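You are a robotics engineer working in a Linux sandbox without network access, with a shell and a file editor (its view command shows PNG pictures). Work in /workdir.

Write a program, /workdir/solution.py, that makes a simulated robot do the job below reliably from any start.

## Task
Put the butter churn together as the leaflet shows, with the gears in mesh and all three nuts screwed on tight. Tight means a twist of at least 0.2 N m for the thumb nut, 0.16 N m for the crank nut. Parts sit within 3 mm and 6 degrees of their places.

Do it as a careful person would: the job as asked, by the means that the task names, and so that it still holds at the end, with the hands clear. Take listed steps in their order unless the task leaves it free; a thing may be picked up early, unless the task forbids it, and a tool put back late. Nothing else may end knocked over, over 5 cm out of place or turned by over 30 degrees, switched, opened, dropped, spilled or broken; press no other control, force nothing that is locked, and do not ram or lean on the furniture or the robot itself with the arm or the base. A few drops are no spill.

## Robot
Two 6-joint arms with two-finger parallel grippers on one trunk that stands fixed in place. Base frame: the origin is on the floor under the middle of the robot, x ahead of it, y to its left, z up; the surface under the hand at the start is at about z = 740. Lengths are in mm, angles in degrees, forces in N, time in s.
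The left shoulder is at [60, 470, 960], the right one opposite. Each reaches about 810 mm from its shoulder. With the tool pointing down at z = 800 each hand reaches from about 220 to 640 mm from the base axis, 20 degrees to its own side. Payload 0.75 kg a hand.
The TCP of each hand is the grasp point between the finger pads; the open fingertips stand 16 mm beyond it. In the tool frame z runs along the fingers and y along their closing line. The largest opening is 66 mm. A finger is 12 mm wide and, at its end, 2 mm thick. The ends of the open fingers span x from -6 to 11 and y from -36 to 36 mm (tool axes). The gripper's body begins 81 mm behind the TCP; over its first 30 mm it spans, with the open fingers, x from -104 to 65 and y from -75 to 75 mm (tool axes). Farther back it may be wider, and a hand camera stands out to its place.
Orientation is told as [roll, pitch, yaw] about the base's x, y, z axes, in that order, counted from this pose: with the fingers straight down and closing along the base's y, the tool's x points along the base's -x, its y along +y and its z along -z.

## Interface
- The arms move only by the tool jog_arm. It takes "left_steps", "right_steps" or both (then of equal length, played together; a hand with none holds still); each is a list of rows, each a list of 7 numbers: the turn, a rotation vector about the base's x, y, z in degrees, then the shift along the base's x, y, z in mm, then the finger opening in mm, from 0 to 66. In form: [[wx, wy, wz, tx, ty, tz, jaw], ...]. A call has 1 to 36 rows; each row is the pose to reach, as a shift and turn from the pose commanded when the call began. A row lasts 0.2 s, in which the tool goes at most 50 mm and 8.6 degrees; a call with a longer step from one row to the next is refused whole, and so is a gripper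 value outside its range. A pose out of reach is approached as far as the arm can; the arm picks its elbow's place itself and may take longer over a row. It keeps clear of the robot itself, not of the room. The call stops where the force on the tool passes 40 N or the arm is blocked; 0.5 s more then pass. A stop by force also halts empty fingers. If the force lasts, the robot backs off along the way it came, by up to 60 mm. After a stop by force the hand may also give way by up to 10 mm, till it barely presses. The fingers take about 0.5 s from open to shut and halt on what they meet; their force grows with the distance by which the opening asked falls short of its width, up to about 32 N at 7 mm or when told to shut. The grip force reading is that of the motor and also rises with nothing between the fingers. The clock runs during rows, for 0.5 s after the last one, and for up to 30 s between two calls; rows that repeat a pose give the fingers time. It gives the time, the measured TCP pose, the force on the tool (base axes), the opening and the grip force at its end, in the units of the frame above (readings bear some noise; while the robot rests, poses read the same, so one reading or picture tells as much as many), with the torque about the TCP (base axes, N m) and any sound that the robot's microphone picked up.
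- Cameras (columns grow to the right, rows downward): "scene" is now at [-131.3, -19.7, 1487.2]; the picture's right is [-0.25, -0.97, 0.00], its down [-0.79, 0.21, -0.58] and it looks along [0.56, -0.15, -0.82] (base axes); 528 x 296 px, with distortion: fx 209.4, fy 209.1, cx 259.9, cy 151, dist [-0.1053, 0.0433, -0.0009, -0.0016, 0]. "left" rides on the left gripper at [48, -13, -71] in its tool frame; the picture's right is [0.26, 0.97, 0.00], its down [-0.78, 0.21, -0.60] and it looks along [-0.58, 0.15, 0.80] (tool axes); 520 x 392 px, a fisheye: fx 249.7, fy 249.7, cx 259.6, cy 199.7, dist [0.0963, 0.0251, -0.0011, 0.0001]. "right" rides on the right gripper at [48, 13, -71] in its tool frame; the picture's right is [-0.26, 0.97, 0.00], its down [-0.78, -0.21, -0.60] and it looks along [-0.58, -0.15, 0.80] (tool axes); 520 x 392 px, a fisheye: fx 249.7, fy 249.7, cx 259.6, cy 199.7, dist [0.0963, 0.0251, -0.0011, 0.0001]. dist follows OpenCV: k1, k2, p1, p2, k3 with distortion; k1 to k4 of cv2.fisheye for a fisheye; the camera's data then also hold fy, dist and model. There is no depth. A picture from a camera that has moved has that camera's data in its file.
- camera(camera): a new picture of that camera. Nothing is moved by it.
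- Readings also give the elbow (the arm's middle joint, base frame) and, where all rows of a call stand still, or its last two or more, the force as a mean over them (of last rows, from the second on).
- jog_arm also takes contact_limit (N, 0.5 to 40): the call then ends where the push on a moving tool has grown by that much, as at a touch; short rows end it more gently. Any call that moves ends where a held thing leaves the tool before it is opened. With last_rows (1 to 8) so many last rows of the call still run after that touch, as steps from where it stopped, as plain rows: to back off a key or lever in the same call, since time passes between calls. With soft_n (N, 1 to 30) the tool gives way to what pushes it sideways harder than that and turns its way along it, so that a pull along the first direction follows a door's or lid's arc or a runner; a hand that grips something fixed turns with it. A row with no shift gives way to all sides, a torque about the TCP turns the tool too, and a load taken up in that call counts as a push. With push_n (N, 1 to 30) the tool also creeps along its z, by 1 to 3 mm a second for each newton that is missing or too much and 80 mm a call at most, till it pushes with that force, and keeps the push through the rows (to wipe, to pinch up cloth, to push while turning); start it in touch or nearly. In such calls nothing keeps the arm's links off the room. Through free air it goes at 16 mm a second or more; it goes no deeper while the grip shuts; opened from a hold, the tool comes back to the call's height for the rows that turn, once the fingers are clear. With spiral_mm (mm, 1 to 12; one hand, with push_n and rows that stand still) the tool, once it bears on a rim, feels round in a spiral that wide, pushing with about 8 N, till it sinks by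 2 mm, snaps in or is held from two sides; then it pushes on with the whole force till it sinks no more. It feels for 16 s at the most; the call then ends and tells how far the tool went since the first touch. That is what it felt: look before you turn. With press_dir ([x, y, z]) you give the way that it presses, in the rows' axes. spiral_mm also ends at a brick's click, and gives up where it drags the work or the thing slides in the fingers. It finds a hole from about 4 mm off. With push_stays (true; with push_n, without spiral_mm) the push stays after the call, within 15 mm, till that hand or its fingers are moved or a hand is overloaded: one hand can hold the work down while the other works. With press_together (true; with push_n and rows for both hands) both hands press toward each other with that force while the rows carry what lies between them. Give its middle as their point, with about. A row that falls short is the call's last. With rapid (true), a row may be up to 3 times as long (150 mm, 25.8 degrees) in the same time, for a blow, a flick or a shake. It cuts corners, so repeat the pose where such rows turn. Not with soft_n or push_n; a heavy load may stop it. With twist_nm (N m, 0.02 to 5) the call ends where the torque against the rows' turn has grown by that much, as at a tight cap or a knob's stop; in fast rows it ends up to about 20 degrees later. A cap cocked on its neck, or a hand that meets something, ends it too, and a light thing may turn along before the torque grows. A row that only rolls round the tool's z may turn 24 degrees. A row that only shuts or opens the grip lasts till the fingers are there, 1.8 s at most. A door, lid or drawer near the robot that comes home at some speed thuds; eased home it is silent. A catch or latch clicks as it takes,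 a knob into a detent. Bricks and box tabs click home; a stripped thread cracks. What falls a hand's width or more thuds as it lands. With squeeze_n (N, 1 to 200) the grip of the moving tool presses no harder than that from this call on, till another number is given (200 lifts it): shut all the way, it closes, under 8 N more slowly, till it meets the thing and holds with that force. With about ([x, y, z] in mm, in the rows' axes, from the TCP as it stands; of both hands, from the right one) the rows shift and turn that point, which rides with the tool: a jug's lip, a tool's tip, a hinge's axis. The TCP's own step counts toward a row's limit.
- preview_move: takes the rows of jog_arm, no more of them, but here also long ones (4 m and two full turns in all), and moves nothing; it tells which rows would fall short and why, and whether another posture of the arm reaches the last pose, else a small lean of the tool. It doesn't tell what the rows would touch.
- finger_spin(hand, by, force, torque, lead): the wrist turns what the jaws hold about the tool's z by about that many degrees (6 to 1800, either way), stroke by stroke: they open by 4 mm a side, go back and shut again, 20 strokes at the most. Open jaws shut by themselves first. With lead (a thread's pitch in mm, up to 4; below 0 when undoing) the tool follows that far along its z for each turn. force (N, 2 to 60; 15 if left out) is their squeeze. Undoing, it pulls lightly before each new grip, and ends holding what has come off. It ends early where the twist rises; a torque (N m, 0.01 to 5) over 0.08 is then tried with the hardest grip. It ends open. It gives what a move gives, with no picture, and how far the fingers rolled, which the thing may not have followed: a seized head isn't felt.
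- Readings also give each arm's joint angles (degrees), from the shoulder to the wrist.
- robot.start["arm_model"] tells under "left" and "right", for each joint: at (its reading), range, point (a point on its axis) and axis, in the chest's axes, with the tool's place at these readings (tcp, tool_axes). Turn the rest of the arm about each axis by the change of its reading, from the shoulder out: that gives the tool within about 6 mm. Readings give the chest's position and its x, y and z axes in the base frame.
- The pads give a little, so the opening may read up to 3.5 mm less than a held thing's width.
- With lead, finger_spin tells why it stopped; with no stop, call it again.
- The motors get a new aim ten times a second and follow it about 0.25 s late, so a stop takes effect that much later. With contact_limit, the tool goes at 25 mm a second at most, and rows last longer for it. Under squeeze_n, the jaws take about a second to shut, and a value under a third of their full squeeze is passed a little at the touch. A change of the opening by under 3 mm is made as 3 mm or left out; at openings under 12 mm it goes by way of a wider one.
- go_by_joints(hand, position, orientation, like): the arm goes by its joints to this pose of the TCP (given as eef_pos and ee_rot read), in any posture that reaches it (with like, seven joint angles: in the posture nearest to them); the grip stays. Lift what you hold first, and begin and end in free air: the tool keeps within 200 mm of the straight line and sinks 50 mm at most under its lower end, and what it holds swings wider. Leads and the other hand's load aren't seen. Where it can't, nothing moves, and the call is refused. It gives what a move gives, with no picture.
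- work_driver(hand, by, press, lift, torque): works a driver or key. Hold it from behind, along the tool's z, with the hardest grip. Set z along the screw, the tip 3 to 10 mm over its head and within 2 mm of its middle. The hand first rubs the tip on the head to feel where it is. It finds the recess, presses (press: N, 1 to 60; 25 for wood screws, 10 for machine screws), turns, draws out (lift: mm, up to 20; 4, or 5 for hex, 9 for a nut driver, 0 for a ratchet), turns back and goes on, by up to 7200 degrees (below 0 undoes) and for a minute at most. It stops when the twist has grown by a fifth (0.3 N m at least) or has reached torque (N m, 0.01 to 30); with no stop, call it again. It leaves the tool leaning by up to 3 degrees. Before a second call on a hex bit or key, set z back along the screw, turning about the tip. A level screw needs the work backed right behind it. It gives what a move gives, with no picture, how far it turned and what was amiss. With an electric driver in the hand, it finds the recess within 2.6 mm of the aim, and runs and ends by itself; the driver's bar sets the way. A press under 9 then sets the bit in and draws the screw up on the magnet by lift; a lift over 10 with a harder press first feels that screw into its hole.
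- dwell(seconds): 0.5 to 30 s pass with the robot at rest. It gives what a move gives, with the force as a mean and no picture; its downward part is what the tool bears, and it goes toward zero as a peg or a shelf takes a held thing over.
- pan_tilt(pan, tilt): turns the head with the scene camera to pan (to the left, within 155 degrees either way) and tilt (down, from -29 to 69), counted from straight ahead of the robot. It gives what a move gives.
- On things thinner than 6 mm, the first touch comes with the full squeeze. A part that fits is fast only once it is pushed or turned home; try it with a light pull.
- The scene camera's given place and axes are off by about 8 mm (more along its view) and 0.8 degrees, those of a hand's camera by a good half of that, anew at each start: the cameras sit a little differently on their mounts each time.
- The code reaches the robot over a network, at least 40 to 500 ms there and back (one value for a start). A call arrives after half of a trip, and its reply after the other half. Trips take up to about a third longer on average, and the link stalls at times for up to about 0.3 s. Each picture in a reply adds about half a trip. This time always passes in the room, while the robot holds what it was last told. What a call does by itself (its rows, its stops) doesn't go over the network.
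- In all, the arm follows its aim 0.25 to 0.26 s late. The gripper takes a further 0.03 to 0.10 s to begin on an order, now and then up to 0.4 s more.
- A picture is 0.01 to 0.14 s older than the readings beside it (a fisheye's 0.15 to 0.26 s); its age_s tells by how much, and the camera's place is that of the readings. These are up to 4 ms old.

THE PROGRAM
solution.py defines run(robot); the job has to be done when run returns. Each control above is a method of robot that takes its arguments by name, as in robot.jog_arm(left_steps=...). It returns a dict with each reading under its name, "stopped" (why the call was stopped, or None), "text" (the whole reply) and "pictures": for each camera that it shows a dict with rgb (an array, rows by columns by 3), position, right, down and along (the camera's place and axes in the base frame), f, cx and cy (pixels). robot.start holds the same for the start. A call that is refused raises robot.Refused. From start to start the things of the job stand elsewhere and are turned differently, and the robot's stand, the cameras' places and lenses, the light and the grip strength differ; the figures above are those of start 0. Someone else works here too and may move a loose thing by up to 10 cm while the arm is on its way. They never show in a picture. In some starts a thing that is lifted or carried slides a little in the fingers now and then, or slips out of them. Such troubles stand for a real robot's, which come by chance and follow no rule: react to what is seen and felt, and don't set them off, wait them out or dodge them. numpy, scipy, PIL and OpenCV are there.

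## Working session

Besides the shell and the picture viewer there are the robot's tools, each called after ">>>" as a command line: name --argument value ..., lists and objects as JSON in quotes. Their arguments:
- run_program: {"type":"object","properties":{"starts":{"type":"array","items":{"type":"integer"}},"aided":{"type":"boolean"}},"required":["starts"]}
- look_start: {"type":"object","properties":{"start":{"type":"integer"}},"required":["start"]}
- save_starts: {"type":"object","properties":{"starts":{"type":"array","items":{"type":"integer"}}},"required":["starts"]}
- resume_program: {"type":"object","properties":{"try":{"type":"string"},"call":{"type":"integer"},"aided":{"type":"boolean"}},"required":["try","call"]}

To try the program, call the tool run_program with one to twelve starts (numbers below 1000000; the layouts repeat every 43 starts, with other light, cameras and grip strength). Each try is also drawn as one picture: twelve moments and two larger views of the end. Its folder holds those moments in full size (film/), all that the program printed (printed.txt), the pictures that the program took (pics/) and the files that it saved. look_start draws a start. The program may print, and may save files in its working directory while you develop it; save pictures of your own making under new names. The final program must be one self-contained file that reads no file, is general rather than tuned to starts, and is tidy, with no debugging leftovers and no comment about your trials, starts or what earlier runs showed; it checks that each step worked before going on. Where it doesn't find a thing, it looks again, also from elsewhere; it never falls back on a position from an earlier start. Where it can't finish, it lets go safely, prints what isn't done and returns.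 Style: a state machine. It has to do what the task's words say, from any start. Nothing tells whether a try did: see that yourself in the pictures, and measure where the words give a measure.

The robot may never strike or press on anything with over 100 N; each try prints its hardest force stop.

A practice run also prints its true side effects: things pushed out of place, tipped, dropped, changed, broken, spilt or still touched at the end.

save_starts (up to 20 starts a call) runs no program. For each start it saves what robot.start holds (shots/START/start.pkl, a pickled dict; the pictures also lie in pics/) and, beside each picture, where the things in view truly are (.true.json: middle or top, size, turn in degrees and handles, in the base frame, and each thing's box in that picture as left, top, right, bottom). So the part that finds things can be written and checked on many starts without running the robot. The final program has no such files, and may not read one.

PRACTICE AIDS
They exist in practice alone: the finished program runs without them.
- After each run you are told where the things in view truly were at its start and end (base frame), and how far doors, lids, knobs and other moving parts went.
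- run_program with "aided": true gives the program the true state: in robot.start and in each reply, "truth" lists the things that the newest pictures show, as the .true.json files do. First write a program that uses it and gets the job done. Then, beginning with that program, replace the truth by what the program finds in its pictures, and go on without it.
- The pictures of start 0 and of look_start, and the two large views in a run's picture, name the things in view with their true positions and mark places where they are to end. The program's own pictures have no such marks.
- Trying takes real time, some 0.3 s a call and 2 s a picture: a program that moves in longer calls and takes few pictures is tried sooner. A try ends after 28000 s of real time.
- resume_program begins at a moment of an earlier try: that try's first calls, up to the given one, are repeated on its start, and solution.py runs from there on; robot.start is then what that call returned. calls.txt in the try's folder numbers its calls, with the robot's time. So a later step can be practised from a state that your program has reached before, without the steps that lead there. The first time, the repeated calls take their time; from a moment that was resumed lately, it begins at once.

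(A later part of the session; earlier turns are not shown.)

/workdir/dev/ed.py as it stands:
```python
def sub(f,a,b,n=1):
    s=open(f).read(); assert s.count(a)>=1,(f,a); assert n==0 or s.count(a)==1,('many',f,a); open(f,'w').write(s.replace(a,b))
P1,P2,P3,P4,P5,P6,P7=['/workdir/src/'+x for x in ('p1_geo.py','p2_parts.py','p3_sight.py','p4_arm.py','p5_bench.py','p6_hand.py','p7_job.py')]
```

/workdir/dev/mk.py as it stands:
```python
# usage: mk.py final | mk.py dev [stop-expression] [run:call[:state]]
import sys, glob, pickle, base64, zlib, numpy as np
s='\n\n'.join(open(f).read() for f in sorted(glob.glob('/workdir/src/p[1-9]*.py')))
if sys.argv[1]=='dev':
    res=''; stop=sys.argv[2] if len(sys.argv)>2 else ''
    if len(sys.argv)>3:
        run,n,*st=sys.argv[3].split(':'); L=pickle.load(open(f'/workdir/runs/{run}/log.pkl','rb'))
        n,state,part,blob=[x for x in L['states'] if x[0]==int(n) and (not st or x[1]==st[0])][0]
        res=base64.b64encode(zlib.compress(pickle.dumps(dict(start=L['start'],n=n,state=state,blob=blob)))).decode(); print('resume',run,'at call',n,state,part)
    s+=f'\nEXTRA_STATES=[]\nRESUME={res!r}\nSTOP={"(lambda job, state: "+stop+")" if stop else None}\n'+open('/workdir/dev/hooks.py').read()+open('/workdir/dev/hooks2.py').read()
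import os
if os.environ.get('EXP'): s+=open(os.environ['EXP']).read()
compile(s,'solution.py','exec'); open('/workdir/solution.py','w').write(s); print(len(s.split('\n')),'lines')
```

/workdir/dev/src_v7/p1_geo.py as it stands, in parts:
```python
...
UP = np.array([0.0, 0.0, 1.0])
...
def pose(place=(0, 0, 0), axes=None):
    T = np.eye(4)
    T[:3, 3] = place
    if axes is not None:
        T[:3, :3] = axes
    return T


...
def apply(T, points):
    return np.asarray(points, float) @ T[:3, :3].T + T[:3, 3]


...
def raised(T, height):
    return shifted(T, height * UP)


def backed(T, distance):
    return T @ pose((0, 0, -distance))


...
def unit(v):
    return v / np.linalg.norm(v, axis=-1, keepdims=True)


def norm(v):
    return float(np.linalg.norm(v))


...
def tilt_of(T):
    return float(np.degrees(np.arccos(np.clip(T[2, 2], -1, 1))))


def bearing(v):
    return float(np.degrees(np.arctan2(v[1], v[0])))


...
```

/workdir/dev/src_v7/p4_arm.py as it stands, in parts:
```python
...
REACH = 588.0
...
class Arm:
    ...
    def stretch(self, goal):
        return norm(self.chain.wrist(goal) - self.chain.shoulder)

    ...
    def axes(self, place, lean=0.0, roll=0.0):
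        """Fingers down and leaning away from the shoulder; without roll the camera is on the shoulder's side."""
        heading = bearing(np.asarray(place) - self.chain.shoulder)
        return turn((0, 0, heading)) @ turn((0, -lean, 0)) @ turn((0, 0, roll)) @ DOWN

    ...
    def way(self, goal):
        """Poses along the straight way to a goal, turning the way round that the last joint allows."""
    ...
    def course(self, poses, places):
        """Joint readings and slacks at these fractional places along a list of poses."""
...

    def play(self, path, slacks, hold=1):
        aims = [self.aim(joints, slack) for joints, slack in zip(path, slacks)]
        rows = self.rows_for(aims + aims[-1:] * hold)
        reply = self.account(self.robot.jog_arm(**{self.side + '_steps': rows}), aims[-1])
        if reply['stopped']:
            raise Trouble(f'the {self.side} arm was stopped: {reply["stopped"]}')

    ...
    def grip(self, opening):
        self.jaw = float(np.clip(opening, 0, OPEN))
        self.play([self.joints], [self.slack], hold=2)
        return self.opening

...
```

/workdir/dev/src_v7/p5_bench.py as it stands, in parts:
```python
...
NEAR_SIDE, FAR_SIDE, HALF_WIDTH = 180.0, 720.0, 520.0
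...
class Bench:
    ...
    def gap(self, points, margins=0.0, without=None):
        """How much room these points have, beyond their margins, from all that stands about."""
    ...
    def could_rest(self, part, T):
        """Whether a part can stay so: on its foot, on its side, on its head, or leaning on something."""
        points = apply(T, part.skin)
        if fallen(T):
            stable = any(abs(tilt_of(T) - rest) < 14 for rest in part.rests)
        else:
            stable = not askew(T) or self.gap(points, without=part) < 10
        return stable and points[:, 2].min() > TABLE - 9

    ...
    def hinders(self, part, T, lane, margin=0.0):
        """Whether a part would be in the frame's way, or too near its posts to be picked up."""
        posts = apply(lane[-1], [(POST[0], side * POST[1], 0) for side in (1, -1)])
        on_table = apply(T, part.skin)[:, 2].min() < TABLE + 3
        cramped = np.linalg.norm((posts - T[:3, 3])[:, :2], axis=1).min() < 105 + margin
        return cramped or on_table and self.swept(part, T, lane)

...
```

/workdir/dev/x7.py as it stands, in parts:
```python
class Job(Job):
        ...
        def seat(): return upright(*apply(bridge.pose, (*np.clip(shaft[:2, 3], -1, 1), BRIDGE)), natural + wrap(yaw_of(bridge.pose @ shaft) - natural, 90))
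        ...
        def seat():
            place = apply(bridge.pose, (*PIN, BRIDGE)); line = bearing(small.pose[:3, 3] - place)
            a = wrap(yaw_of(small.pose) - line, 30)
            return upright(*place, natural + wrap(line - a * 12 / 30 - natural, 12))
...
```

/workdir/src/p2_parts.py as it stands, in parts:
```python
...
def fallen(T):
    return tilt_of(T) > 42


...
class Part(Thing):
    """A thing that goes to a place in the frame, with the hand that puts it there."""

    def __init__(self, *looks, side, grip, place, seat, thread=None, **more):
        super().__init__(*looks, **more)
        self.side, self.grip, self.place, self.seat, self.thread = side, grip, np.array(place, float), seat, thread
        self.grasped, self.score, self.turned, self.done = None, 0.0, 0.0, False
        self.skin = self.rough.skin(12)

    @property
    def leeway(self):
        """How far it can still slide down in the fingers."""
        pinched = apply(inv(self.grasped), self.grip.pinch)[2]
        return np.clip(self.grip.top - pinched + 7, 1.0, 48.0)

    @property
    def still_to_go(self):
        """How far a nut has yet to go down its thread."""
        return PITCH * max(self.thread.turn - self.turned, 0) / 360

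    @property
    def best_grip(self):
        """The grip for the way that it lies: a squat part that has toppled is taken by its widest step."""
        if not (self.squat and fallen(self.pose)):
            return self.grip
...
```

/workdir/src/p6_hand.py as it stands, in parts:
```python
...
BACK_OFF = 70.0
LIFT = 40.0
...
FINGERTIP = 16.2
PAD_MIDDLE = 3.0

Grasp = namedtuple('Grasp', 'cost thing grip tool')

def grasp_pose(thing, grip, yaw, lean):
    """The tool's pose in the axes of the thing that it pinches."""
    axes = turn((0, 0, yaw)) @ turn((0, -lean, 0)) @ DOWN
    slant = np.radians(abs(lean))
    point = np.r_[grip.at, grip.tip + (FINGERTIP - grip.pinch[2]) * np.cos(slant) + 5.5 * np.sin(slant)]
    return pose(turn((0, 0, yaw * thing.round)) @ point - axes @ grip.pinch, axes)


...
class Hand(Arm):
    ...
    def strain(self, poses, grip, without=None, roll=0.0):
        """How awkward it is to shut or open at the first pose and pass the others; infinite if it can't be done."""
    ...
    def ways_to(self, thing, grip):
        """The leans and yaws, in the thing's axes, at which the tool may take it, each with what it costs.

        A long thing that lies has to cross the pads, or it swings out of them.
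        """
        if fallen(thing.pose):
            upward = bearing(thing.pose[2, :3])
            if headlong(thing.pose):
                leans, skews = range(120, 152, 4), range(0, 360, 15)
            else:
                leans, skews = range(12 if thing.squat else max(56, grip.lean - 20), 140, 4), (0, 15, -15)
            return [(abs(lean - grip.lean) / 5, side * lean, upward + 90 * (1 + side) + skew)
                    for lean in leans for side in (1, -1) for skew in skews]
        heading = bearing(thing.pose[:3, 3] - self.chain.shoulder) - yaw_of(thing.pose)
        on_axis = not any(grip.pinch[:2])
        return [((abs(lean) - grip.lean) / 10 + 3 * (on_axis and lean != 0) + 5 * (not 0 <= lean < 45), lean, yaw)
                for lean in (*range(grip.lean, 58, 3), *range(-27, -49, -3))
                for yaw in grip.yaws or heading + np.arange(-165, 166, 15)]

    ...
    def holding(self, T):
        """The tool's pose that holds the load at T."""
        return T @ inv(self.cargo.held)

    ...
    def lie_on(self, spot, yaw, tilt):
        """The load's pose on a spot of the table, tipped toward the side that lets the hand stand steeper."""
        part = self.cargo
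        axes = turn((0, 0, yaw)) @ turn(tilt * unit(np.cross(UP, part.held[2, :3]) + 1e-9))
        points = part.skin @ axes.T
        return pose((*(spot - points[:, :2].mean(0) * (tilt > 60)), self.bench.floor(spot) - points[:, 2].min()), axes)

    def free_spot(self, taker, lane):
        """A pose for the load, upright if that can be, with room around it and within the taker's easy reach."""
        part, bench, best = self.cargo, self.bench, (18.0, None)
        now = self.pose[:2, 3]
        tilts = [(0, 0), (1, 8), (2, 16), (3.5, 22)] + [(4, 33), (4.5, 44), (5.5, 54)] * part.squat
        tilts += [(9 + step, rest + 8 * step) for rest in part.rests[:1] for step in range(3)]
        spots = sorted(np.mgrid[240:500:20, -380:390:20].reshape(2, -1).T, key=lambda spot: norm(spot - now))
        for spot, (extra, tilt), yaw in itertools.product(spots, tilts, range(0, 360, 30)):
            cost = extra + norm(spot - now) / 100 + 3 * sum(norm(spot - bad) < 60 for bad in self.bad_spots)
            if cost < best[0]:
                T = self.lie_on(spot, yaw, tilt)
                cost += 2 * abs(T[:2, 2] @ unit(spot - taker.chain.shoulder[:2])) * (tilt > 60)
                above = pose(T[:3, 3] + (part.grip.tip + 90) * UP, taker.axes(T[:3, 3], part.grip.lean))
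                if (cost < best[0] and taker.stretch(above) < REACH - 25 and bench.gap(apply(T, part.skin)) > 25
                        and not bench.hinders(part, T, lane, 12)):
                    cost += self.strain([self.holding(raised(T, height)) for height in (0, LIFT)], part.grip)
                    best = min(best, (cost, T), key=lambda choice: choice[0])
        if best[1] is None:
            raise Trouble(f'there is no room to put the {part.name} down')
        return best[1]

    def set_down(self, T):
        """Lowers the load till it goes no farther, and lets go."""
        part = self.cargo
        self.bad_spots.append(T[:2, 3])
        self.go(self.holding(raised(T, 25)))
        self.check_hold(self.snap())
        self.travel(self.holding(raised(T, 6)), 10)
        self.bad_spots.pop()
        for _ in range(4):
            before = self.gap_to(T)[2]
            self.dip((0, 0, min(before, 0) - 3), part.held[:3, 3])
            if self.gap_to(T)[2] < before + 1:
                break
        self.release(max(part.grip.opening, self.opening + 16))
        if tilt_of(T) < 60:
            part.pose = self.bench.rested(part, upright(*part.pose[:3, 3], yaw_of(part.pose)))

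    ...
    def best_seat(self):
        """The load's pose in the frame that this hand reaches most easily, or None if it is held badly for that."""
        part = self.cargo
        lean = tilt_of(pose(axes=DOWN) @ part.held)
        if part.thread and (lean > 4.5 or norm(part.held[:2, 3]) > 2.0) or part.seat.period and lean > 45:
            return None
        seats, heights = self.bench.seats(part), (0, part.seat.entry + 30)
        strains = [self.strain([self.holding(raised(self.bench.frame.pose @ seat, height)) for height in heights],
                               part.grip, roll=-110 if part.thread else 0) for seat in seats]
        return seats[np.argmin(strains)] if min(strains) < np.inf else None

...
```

>>> resume_program --try "055_start146" --call 204 --aided true

```text
start 146: the program ran to its end; ended at 653 s after 65 calls; force stops 0; side effects: churn paddle is still touched; picture: runs/065_start146/film.png
truly, at the start (base frame, mm): churn frame middle [521.0, 38.0, 814.0], turned -91.0 degrees; churn jar middle [572.0, 246.0, 796.0], turned -91.0 degrees; churn paddle middle [531.0, 488.0, 817.0], turned 175.0 degrees; churn lid middle [571.0, 379.0, 759.0], turned -91.0 degrees; churn bridge middle [578.0, -180.0, 768.0], turned -90.0 degrees; small gear middle [538.0, -112.0, 754.0], turned -90.0 degrees; large gear middle [456.0, -128.0, 760.0], turned -90.0 degrees; crank middle [286.0, -226.0, 757.0], turned 91.0 degrees; thumb nut middle [619.0, -303.0, 753.0], turned -33.0 degrees; thumb nut middle [483.0, -323.0, 753.0], turned 125.0 degrees; crank nut middle [498.0, -230.0, 755.0], turned -90.0 degrees; tablet dish middle [490.0, 895.0, 910.0], turned 180.0 degrees; coffee jug middle [627.0, 700.0, 975.0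], turned 0.0 degrees; enamel tray middle [518.0, -210.0, 747.0], turned -90.0 degrees; right buffet top drawer middle [575.0, 900.0, 776.0], slid to 0.0 (shut 0.0, open 290.0); radio volume knob middle [749.0, 688.0, 956.0], turned to 0.0 degrees (shut 0.0, open 270.0)
truly, at the end (base frame, mm): churn frame middle [294.0, -42.0, 814.0], turned -98.0 degrees; churn jar middle [293.0, -41.0, 802.0], turned -123.0 degrees; churn paddle middle [280.0, -43.0, 1054.0], turned -98.0 degrees; churn lid middle [571.0, 379.0, 759.0], turned -91.0 degrees; churn bridge middle [578.0, -180.0, 768.0], turned -90.0 degrees; small gear middle [538.0, -112.0, 754.0], turned -90.0 degrees; large gear middle [456.0, -128.0, 760.0], turned -90.0 degrees; crank middle [286.0, -226.0, 757.0], turned 91.0 degrees; thumb nut middle [619.0, -303.0, 753.0], turned -33.0 degrees; thumb nut middle [483.0, -323.0, 753.0], turned 125.0 degrees; crank nut middle [498.0, -230.0, 755.0], turned -90.0 degrees; enamel tray middle [518.0, -210.0, 747.0], turned -90.0 degrees
truly, parts that move: right buffet top drawer slides from 0 (shut) to 290 (open) mm: 0 at the start, 0 to 0 on the way, 0 at the end; radio volume knob turns from 0 (shut) to 270 (open) degrees: 0 at the start, 0 to 0 on the way, 0 at the end; radio tuning knob turns from 0 (shut) to 270 (open) degrees: 0 at the start, 0 to 0 on the way, 0 at the end
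put_on: the paddle stays 5 mm above its seat
set_aside: the left arm was stopped: out of reach
set_aside: the left arm was stopped: out of reach
set_aside: the left arm was stopped: out of reach calls 269 cpu 38 MB 116
```

```bash
cd /workdir/dev; for d in 064_start137 065_start146; do cut -c1-180 ../runs/$d/out.txt | grep -v "see \|slide\|BAD\|dip\|settle" | head -40; done
```

```text
== 216 find paddle t=388.1 real=0
== 218 pick paddle t=391.5 real=2
  grasp left paddle at [344. 218. 765.] cost 18.2 lean 100 tip 103 open 36 world 18 j [ 5. 57. 66.] room 30.0 stretch 398
  227 clasp paddle 9.0 (8.6) force 33.3
== 229 put_on paddle t=408.5 real=14
  seat None held [102.4  -0.   11.6 100.1 -57.8 -83.4]
== 229 set_aside paddle t=408.5 real=14
  spot (260.0,180.0,742.8 yaw -60.0 tilt 22.0) tool lean 78 joints [ 28.  37. 125.  84.  78.  17.] 20s
== 239 aim paddle t=448.1 real=51
== 242 find paddle t=456.4 real=55
244 discover paddle [248 147 764] t90 err [-8.3 73.  47.1] -43.9 tilt 90
== 244 pick paddle t=459.6 real=60
  grasp left paddle at [248. 147. 764.] cost 27.6 lean 120 tip 103 open 18.6 world 33 j [60. 30. 98.] room -0.4 stretch 395
  252 clasp paddle 8.6 (8.6) force 33.4
== 254 put_on paddle t=481.0 real=75
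  seat None held [ 84.1   0.5  48.7 118.6 -69.6 -64. ]
== 254 set_aside paddle t=481.0 real=75
  spot (348.2,146.4,770.4 yaw -90.0 tilt 90.0) tool lean 33 joints [47. 38. 98. 38. 57. 49.] 22s
== 266 aim paddle t=526.6 real=121
== 269 find paddle t=533.5 real=124
== 271 pick paddle t=536.4 real=126
  grasp left paddle at [363. 139. 765.] cost 17.3 lean 92 tip 103 open 36 world 0 j [ 0. 43. 80.] room 5.7 stretch 422
  283 clasp paddle 9.0 (8.6) force 32.9
== 285 put_on paddle t=556.4 real=139
  seat None held [104.5  -0.4  -3.6 102.7 -43.  -99.1]
== 285 set_aside paddle t=556.4 real=139
  spot (260.0,120.0,742.1 yaw -90.0 tilt 16.0) tool lean 76 joints [ 36.  41. 108.  74.  81.  30.] 9s
== 295 aim paddle t=584.6 real=161
== 297 find paddle t=590.6 real=164
299 discover paddle [224 124 764] t89 err [24.2 67.5 47. ] -44.0 tilt 90
== 299 pick paddle t=593.7 real=170
  grasp left paddle at [224. 124. 764.] cost 29.7 lean 132 tip 6 open 36 world 45 j [  68.   48. -124.] room 15.6 stretch 352
  310 clasp paddle 14.8 (14.6) force 32.9
== 312 put_on paddle t=617.4 real=183
  seat None held [ -3.3   0.5  -4.6  81.3 127.9  26.3]
== 312 set_aside paddle t=617.4 real=183
  spot (290.7,139.7,781.6 yaw -90.0 tilt 98.0) tool lean 49 joints [  37.   45.   90.   40.   78. -148.] 24s
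== 322 aim paddle t=660.6 real=225
== 324 find paddle t=665.4 real=228
== 326 pick paddle t=668.4 real=229
== 204 pick paddle t=468.3 real=0
  grasp left paddle at [463. 409. 761.] cost 12.9 lean 68 tip 103 open 36 world 25 j [-83.  17.  85.] room 30.0 stretch 230
  213 clasp paddle 8.8 (8.6) force 32.9
== 215 put_on paddle t=489.4 real=12
  seat (0.4,1.4,18.0 yaw 12.5 tilt 0.0) held [  98.     0.3  -50.5   70.3  -38.8 -104.8]
  234 peck [-1.   0.3 -0. ] gap [  1.   -0.5 -10.8  -3.9   2.3   2.3] F [-3.  4.  7.] []
  235 peck [ 0.8 -0.4 -0. ] gap [  0.3  -0.1 -10.9  -3.6   2.6   2.1] F [-2.  5.  7.] []
  236 peck [ 0.2 -0.  -0. ] gap [ -0.3   0.9 -10.8  -3.7   2.8   2.2] F [-2.  4.  6.] []
  238 peck [ 2.1  0.4 -0. ] gap [ 0.4 -0.2 -8.7 -4.4  0.7 -0.4] F [-1.  4.  7.] []
  239 peck [-0.5 -0.3 -0. ] gap [ 1.2  0.3 -8.5 -4.3  0.8 -0.1] F [-1.  4.  6.] []
  240 peck [ 1.8 -0.3 -0. ] gap [-1.2  0.4 -8.4 -4.1  1.  -0.5] F [-2.  5.  7.] []
  242 peck [ 0.  -0.6 -0. ] gap [ 0.4 -1.4 -8.9 -5.1  1.1  0.1] F [-1.  1.  7.] []
  243 peck [-0.2 -2.2 -0. ] gap [ 0.6 -1.2 -8.9 -5.9  2.3  1.4] F [-2.  3.  7.] []
  244 peck [ 1.8 -0.5 -0. ] gap [-0.8  0.2 -8.9 -5.4  2.8  1.3] F [-1.  2.  8.] []
  246 peck [-1.5 -0.4 -0. ] gap [ 0.5 -0.6 -8.7 -6.8  2.7  1.1] F [-1.  5.  8.] []
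  247 peck [ 1.  -1.9 -0. ] gap [-0.1  1.7 -8.2 -6.9  4.   2.2] F [-1.  2.  6.] []
  248 peck [ 0.4  3.  -0. ] gap [-0.  -1.7 -8.4 -6.4  1.8 -0. ] F [-1.  4.  6.] []
  250 peck [-0.5 -6.1 -0. ] gap [ 2.6 -0.3 -9.8 -8.4  5.6  4.3] F [-0.  3.  6.] []
  251 peck [ 3.9 -0.7 -0. ] gap [-0.8 -0.4 -9.4 -7.3  5.7  3. ] F [-1.  2.  5.] []
  252 peck [-1.7  1.3 -0. ] gap [ 0.1 -1.5 -9.6 -7.7  5.2  2.9] F [-1.  4.  7.] []
  254 peck [ 0.2 -8.  -0. ] gap [-0.3 -0.5 -7.  -9.5  9.4  8.4] F [-1.  4.  6.] []
  255 peck [ 1.3  1.  -0. ] gap [ 0.8 -1.4 -4.  -9.4  8.6  7.9] F [-1. -0.  5.] []
  256 peck [-1.5 -1.  -0. ] gap [ 1.5 -0.3 -5.4 -9.9  9.5  9.1] F [-2.  3.  5.] []
put_on: the paddle stays 5 mm above its seat
== 256 recover paddle t=598.5 real=70
== 258 set_aside paddle t=607.7 real=74
  spot (240.0,120.0,740.0 yaw -60.0 tilt 0.0) tool lean 76 joints [ 31.  34. 123.  87.  77.  22.] 9s
set_aside: the left arm was stopped: out of reach
== 261 recover paddle t=621.5 real=89
== 263 put_on paddle t=625.5 real=90
  seat None held [102.7   0.1 -36.1  76.4 -45.2 -98.2]
== 263 set_aside paddle t=625.5 real=90
  spot (300.0,140.0,740.0 yaw -60.0 tilt 0.0) tool lean 76 joints [ 24.  38. 112.  79.  81.  28.] 10s
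set_aside: the left arm was stopped: out of reach
== 265 recover paddle t=637.7 real=104
== 267 put_on paddle t=641.7 real=105
  seat None held [102.7   0.1 -36.1  76.4 -45.2 -98.2]
== 267 set_aside paddle t=641.7 real=105
  spot (240.0,180.0,740.0 yaw -60.0 tilt 0.0) tool lean 76 joints [ 22.  32. 129.  79.  80.  18.] 9s
set_aside: the left arm was stopped: out of reach
```

```bash
cd /workdir/dev; cat > e.py <<'EOF'
from ed import *
sub(P6, """        tilts = [(0, 0), (1, 8), (2, 16), (3.5, 22)] + [(4, 33), (4.5, 44), (5.5, 54)] * part.squat
        tilts += [(9 + step, rest + 8 * step) for rest in part.rests[:1] for step in range(3)]
        spots = sorted(np.mgrid[240:500:20, -380:390:20].reshape(2, -1).T, key=lambda spot: norm(spot - now))
        for spot, (extra, tilt), yaw in itertools.product(spots, tilts, range(0, 360, 30)):
            cost = extra + norm(spot - now) / 100 + 3 * sum(norm(spot - bad) < 60 for bad in self.bad_spots)
            if cost < best[0]:
                T = self.lie_on(spot, yaw, tilt)
                cost += 2 * abs(T[:2, 2] @ unit(spot - taker.chain.shoulder[:2])) * (tilt > 60)
                above = pose(T[:3, 3] + (part.grip.tip + 90) * UP, taker.axes(T[:3, 3], part.grip.lean))
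                if (cost < best[0] and taker.stretch(above) < REACH - 25 and bench.gap(apply(T, part.skin)) > 25
                        and not bench.hinders(part, T, lane, 12)):
                    cost += self.strain([self.holding(raised(T, height)) for height in (0, LIFT)], part.grip)
                    best = min(best, (cost, T), key=lambda choice: choice[0])
""", """        tilts = [(tilt / 8, tilt) for tilt in (0, 8, 16, 22, 33, 44, 54) if tilt <= part.rights_from]
        tilts += [(9 + step, rest + 8 * step) for rest in part.rests[:1] for step in range(3)]
        spots = sorted(np.mgrid[240:500:20, -380:390:20].reshape(2, -1).T, key=lambda spot: norm(spot - now))
        for spot, (extra, tilt), yaw in itertools.product(spots, tilts, range(0, 360, 30)):
            cost = extra + norm(spot - now) / 100 + 3 * sum(norm(spot - bad) < 60 for bad in self.bad_spots)
            if cost < best[0]:
                T = self.lie_on(spot, yaw, tilt)
                if bench.gap(apply(T, part.skin)) > 25 and not bench.hinders(part, T, lane, 12):
                    cost += self.strain([self.holding(raised(T, height)) for height in (0, LIFT)], part.grip)
                    if cost < best[0] and self.passable(self.holding(raised(T, 2 * LIFT))):
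                        best = min(best, (cost + taker.trouble_with(part, T), T), key=lambda choice: choice[0])
""")
sub(P6, "part, bench, best = self.cargo, self.bench, (18.0, None)", "part, bench, best = self.cargo, self.bench, (22.0, None)")
sub(P6, """    def free_spot(self, taker, lane):
""", """    def trouble_with(self, part, T):
        \"\"\"How awkward it would be to take a part up again from this pose.\"\"\"
        if not fallen(T):
            above = pose(T[:3, 3] + (part.grip.tip + 90) * UP, self.axes(T[:3, 3], part.grip.lean))
            return 0 if self.stretch(above) < REACH - 25 else np.inf
        tools = [T @ grasp_pose(part, part.grip, bearing(T[2, :3]) + 90 * (1 + side), side * ACROSS) for side in (1, -1)]
        return min(self.strain([tool, backed(tool, BACK_OFF)], part.grip) for tool in tools)

    def free_spot(self, taker, lane):
""")
sub(P6, "range(12 if thing.squat else max(56, grip.lean - 20), 140, 4)", "range(12 if thing.squat else max(ACROSS, grip.lean - 20), 140, 4)")
sub(P6, "PAD_MIDDLE = 3.0\n", "PAD_MIDDLE = 3.0\nACROSS = 56\n")
sub(P6, "or part.seat.period and lean > 45:", "or lean > (45 if part.seat.period else 63):")
sub(P4, """    def play(self, path, slacks, hold=1):
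""", """    def passable(self, goal):
        \"\"\"Whether the joints can follow the straight way to a goal.\"\"\"
        way, (low, high) = self.way(goal), self.chain.limits.T
        path = self.course(way, range(len(way)))[0]
        return ((low + 4 < path[1:]) & (path[1:] < high - 4)).all() and np.abs(np.diff(path, axis=0)).max() < 45

    def play(self, path, slacks, hold=1):
""")
sub(P2, """    @property
    def still_to_go(self):
""", """    @property
    def rights_from(self):
        \"\"\"The greatest tilt from which it settles on its foot.\"\"\"
        return 54 if self.squat else 0 if self.rests else 22

    @property
    def still_to_go(self):
""")
EOF
python3 e.py; grep -n "def fallen" -B1 -A3 ../src/p*.py; grep -n "def askew" -A3 ../src/p*.py; python3 mk.py dev "job.part.name=='lid' or job.setbacks[job.part]>=6" 055_start137:216:find
```

```text
../src/p2_parts.py-162-
../src/p2_parts.py:163:def fallen(T):
../src/p2_parts.py-164-    return tilt_of(T) > 42
../src/p2_parts.py-165-
../src/p2_parts.py-166-
../src/p2_parts.py:159:def askew(T):
../src/p2_parts.py-160-    return 6 < tilt_of(T) <= 160
../src/p2_parts.py-161-
../src/p2_parts.py-162-
resume 055_start137 at call 216 find paddle
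2488 lines
```

```bash
cd /workdir/dev; cat > e.py <<'EOF'
from ed import *
sub(P6, """        if not fallen(T):
            above""", """        if tilt_of(T) < 60:
            above""")
sub(P6, """        tools = [T @ grasp_pose(part, part.grip, bearing(T[2, :3]) + 90 * (1 + side), side * ACROSS) for side in (1, -1)]
""", """        upward = bearing(T[2, :3])
        tools = [T @ grasp_pose(part, part.grip, upward + 90 * (1 + side), side * ACROSS) for side in (1, -1)]
""")
EOF
python3 e.py; python3 mk.py dev "job.part.name=='lid' or job.setbacks[job.part]>=6" 055_start137:216:find
```

```text
resume 055_start137 at call 216 find paddle
2489 lines
```

>>> resume_program --try "055_start137" --call 216 --aided true

```text
start 137: the program ran to its end; ended at 537 s after 71 calls; force stops 0; side effects: none; picture: runs/066_start137/film.png
truly, at the start (base frame, mm): churn frame middle [523.0, -10.0, 814.0], turned -90.0 degrees; churn jar middle [591.0, 151.0, 796.0], turned -90.0 degrees; churn paddle middle [543.0, 430.0, 817.0], turned -133.0 degrees; churn lid middle [589.0, 284.0, 759.0], turned -90.0 degrees; churn bridge middle [578.0, -230.0, 768.0], turned -90.0 degrees; small gear middle [538.0, -162.0, 754.0], turned -90.0 degrees; large gear middle [456.0, -178.0, 760.0], turned -90.0 degrees; crank middle [342.0, -318.0, 757.0], turned 173.0 degrees; thumb nut middle [593.0, -358.0, 753.0], turned -90.0 degrees; thumb nut middle [504.0, -338.0, 753.0], turned 17.0 degrees; crank nut middle [480.0, -288.0, 755.0], turned -66.0 degrees; tablet dish middle [490.0, 845.0, 910.0], turned 180.0 degrees; coffee jug middle [627.0, 650.0, 975.0], turned 0.0 degrees; right buffet top drawer middle [575.0, 850.0, 776.0], slid to 0.0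 (shut 0.0, open 290.0); enamel tray middle [518.0, -260.0, 747.0], turned -90.0 degrees; radio volume knob middle [749.0, 638.0, 956.0], turned to 0.0 degrees (shut 0.0, open 270.0)
truly, at the end (base frame, mm): churn frame middle [294.0, -48.0, 814.0], turned -93.0 degrees; churn jar middle [295.0, -50.0, 802.0], turned -128.0 degrees; churn paddle middle [295.0, -50.0, 829.0], turned 71.0 degrees; churn lid middle [588.0, 284.0, 759.0], turned -90.0 degrees; churn bridge middle [578.0, -230.0, 768.0], turned -90.0 degrees; small gear middle [538.0, -162.0, 754.0], turned -90.0 degrees; large gear middle [456.0, -178.0, 760.0], turned -90.0 degrees; crank middle [342.0, -318.0, 757.0], turned 173.0 degrees; thumb nut middle [593.0, -358.0, 753.0], turned -90.0 degrees; thumb nut middle [504.0, -338.0, 753.0], turned 17.0 degrees; crank nut middle [480.0, -288.0, 755.0], turned -66.0 degrees; enamel tray middle [518.0, -260.0, 747.0], turned -90.0 degrees
truly, parts that move: right buffet top drawer slides from 0 (shut) to 290 (open) mm: 0 at the start, 0 to 0 on the way, 0 at the end; radio volume knob turns from 0 (shut) to 270 (open) degrees: 0 at the start, 0 to 0 on the way, 0 at the end
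pick: the paddle is not where it was calls 287 cpu 40 MB 121
```

```bash
cd /workdir/dev; python3 mk.py dev "job.part.name=='lid' or job.setbacks[job.part]>=6" 055_start146:204:pick
```

```text
resume 055_start146 at call 204 pick paddle
2489 lines
```

>>> resume_program --try "055_start146" --call 204 --aided true

```text
start 146: the program ran to its end; ended at 588 s after 58 calls; force stops 0; side effects: none; picture: runs/067_start146/film.png
truly, at the start (base frame, mm): churn frame middle [521.0, 38.0, 814.0], turned -91.0 degrees; churn jar middle [572.0, 246.0, 796.0], turned -91.0 degrees; churn paddle middle [531.0, 488.0, 817.0], turned 175.0 degrees; churn lid middle [571.0, 379.0, 759.0], turned -91.0 degrees; churn bridge middle [578.0, -180.0, 768.0], turned -90.0 degrees; small gear middle [538.0, -112.0, 754.0], turned -90.0 degrees; large gear middle [456.0, -128.0, 760.0], turned -90.0 degrees; crank middle [286.0, -226.0, 757.0], turned 91.0 degrees; thumb nut middle [619.0, -303.0, 753.0], turned -33.0 degrees; thumb nut middle [483.0, -323.0, 753.0], turned 125.0 degrees; crank nut middle [498.0, -230.0, 755.0], turned -90.0 degrees; tablet dish middle [490.0, 895.0, 910.0], turned 180.0 degrees; coffee jug middle [627.0, 700.0, 975.0], turned 0.0 degrees; enamel tray middle [518.0, -210.0, 747.0], turned -90.0 degrees; right buffet top drawer middle [575.0, 900.0, 776.0], slid to 0.0 (shut 0.0, open 290.0); radio volume knob middle [749.0, 688.0, 956.0], turned to 0.0 degrees (shut 0.0, open 270.0)
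truly, at the end (base frame, mm): churn frame middle [294.0, -42.0, 814.0], turned -98.0 degrees; churn jar middle [295.0, -43.0, 802.0], turned -120.0 degrees; churn paddle middle [294.0, -43.0, 829.0], turned 102.0 degrees; churn bridge middle [578.0, -180.0, 768.0], turned -90.0 degrees; small gear middle [538.0, -112.0, 754.0], turned -90.0 degrees; large gear middle [456.0, -128.0, 760.0], turned -90.0 degrees; crank middle [286.0, -226.0, 757.0], turned 91.0 degrees; thumb nut middle [619.0, -303.0, 753.0], turned -33.0 degrees; thumb nut middle [483.0, -323.0, 753.0], turned 125.0 degrees; crank nut middle [498.0, -230.0, 755.0], turned -90.0 degrees; enamel tray middle [518.0, -210.0, 747.0], turned -90.0 degrees
truly, parts that move: right buffet top drawer slides from 0 (shut) to 290 (open) mm: 0 at the start, 0 to 0 on the way, 0 at the end; radio volume knob turns from 0 (shut) to 270 (open) degrees: 0 at the start, 0 to 0 on the way, 0 at the end; radio tuning knob turns from 0 (shut) to 270 (open) degrees: 0 at the start, 0 to 0 on the way, 0 at the end
 calls 262 cpu 12 MB 118
```

```bash
cd /workdir/dev; for d in 066_start137 067_start146; do cut -c1-150 ../runs/$d/out.txt | grep -v "see \|slide\|BAD\|dip\|settle\|peck\|== .* \(aim\|find\|pick\|put_on\|recover\)" | head -30; done
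```

```text
  grasp left paddle at [345. 218. 764.] cost 18.2 lean 100 tip 103 open 36 world 18 j [ 5. 57. 66.] room 30.0 stretch 398
  226 clasp paddle 9.0 (8.6) force 33.5
  seat None held [101.5   0.6  11.7  99.8 -57.8 -82.9]
== 228 set_aside paddle t=407.3 real=12
  spot (232.0,132.7,770.3 yaw 120.0 tilt 90.0) tool lean 10 joints [ 54.  23. 120. -15.  40. -57.] 22s
  grasp left paddle at [229. 127. 761.] cost 7.7 lean 56 tip 103 open 36 world 34 j [75. 31. 11.] room 17.9 stretch 280
pick: the paddle is not where it was
256 discover paddle [226 128 770] t91 err [-45.6 -56.9  53.5] -44.8 tilt 90
  grasp left paddle at [226. 128. 770.] cost 9.3 lean 56 tip 103 open 36 world 37 j [75. 36.  9.] room 11.1 stretch 283
  265 clasp paddle 9.0 (8.6) force 32.9
  seat (0.8,-1.8,18.0 yaw 76.0 tilt 0.0) held [-93.7  -0.9 -72.9  28.5  49.9  55.7]
== 286 inspect paddle t=536.8 real=97
  grasp left paddle at [463. 409. 761.] cost 12.9 lean 68 tip 103 open 36 world 25 j [-83.  17.  85.] room 30.0 stretch 230
  216 clasp paddle 8.8 (8.6) force 32.2
  seat None held [  97.4   -0.6  -51.2   70.1  -39.1 -105.2]
== 218 set_aside paddle t=493.6 real=13
  spot (320.0,380.0,740.0 yaw -120.0 tilt 0.0) tool lean 67 joints [ 10.  43.  92.  14. 112.   8.] 1s
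  grasp left paddle at [322. 380. 740.] cost 1.1 lean 20 tip 103 open 36 world 20 j [ 2. 24. -1.] room 30.0 stretch 227
  243 clasp paddle 8.8 (8.6) force 32.6
  seat (0.7,1.4,18.0 yaw -160.4 tilt 0.0) held [ -42.2   -0.8 -114.5  -18.    14.4  -99.3]
== 261 inspect paddle t=587.5 real=67
```

```bash
cd /workdir/dev; cat > e.py <<'EOF'
from ed import *
sub(P6, """                if bench.gap(apply(T, part.skin)) > 25 and not bench.hinders(part, T, lane, 12):
""", """                points = apply(T, part.skin)
                if points[:, 0].min() > NEAR_SIDE and bench.gap(points) > 25 and not bench.hinders(part, T, lane, 12):
""")
EOF
python3 e.py; rm -rf src_v7; cp -r ../src src_v7; python3 mk.py dev "job.setbacks[job.part]>=6"
```

```text
2490 lines
```

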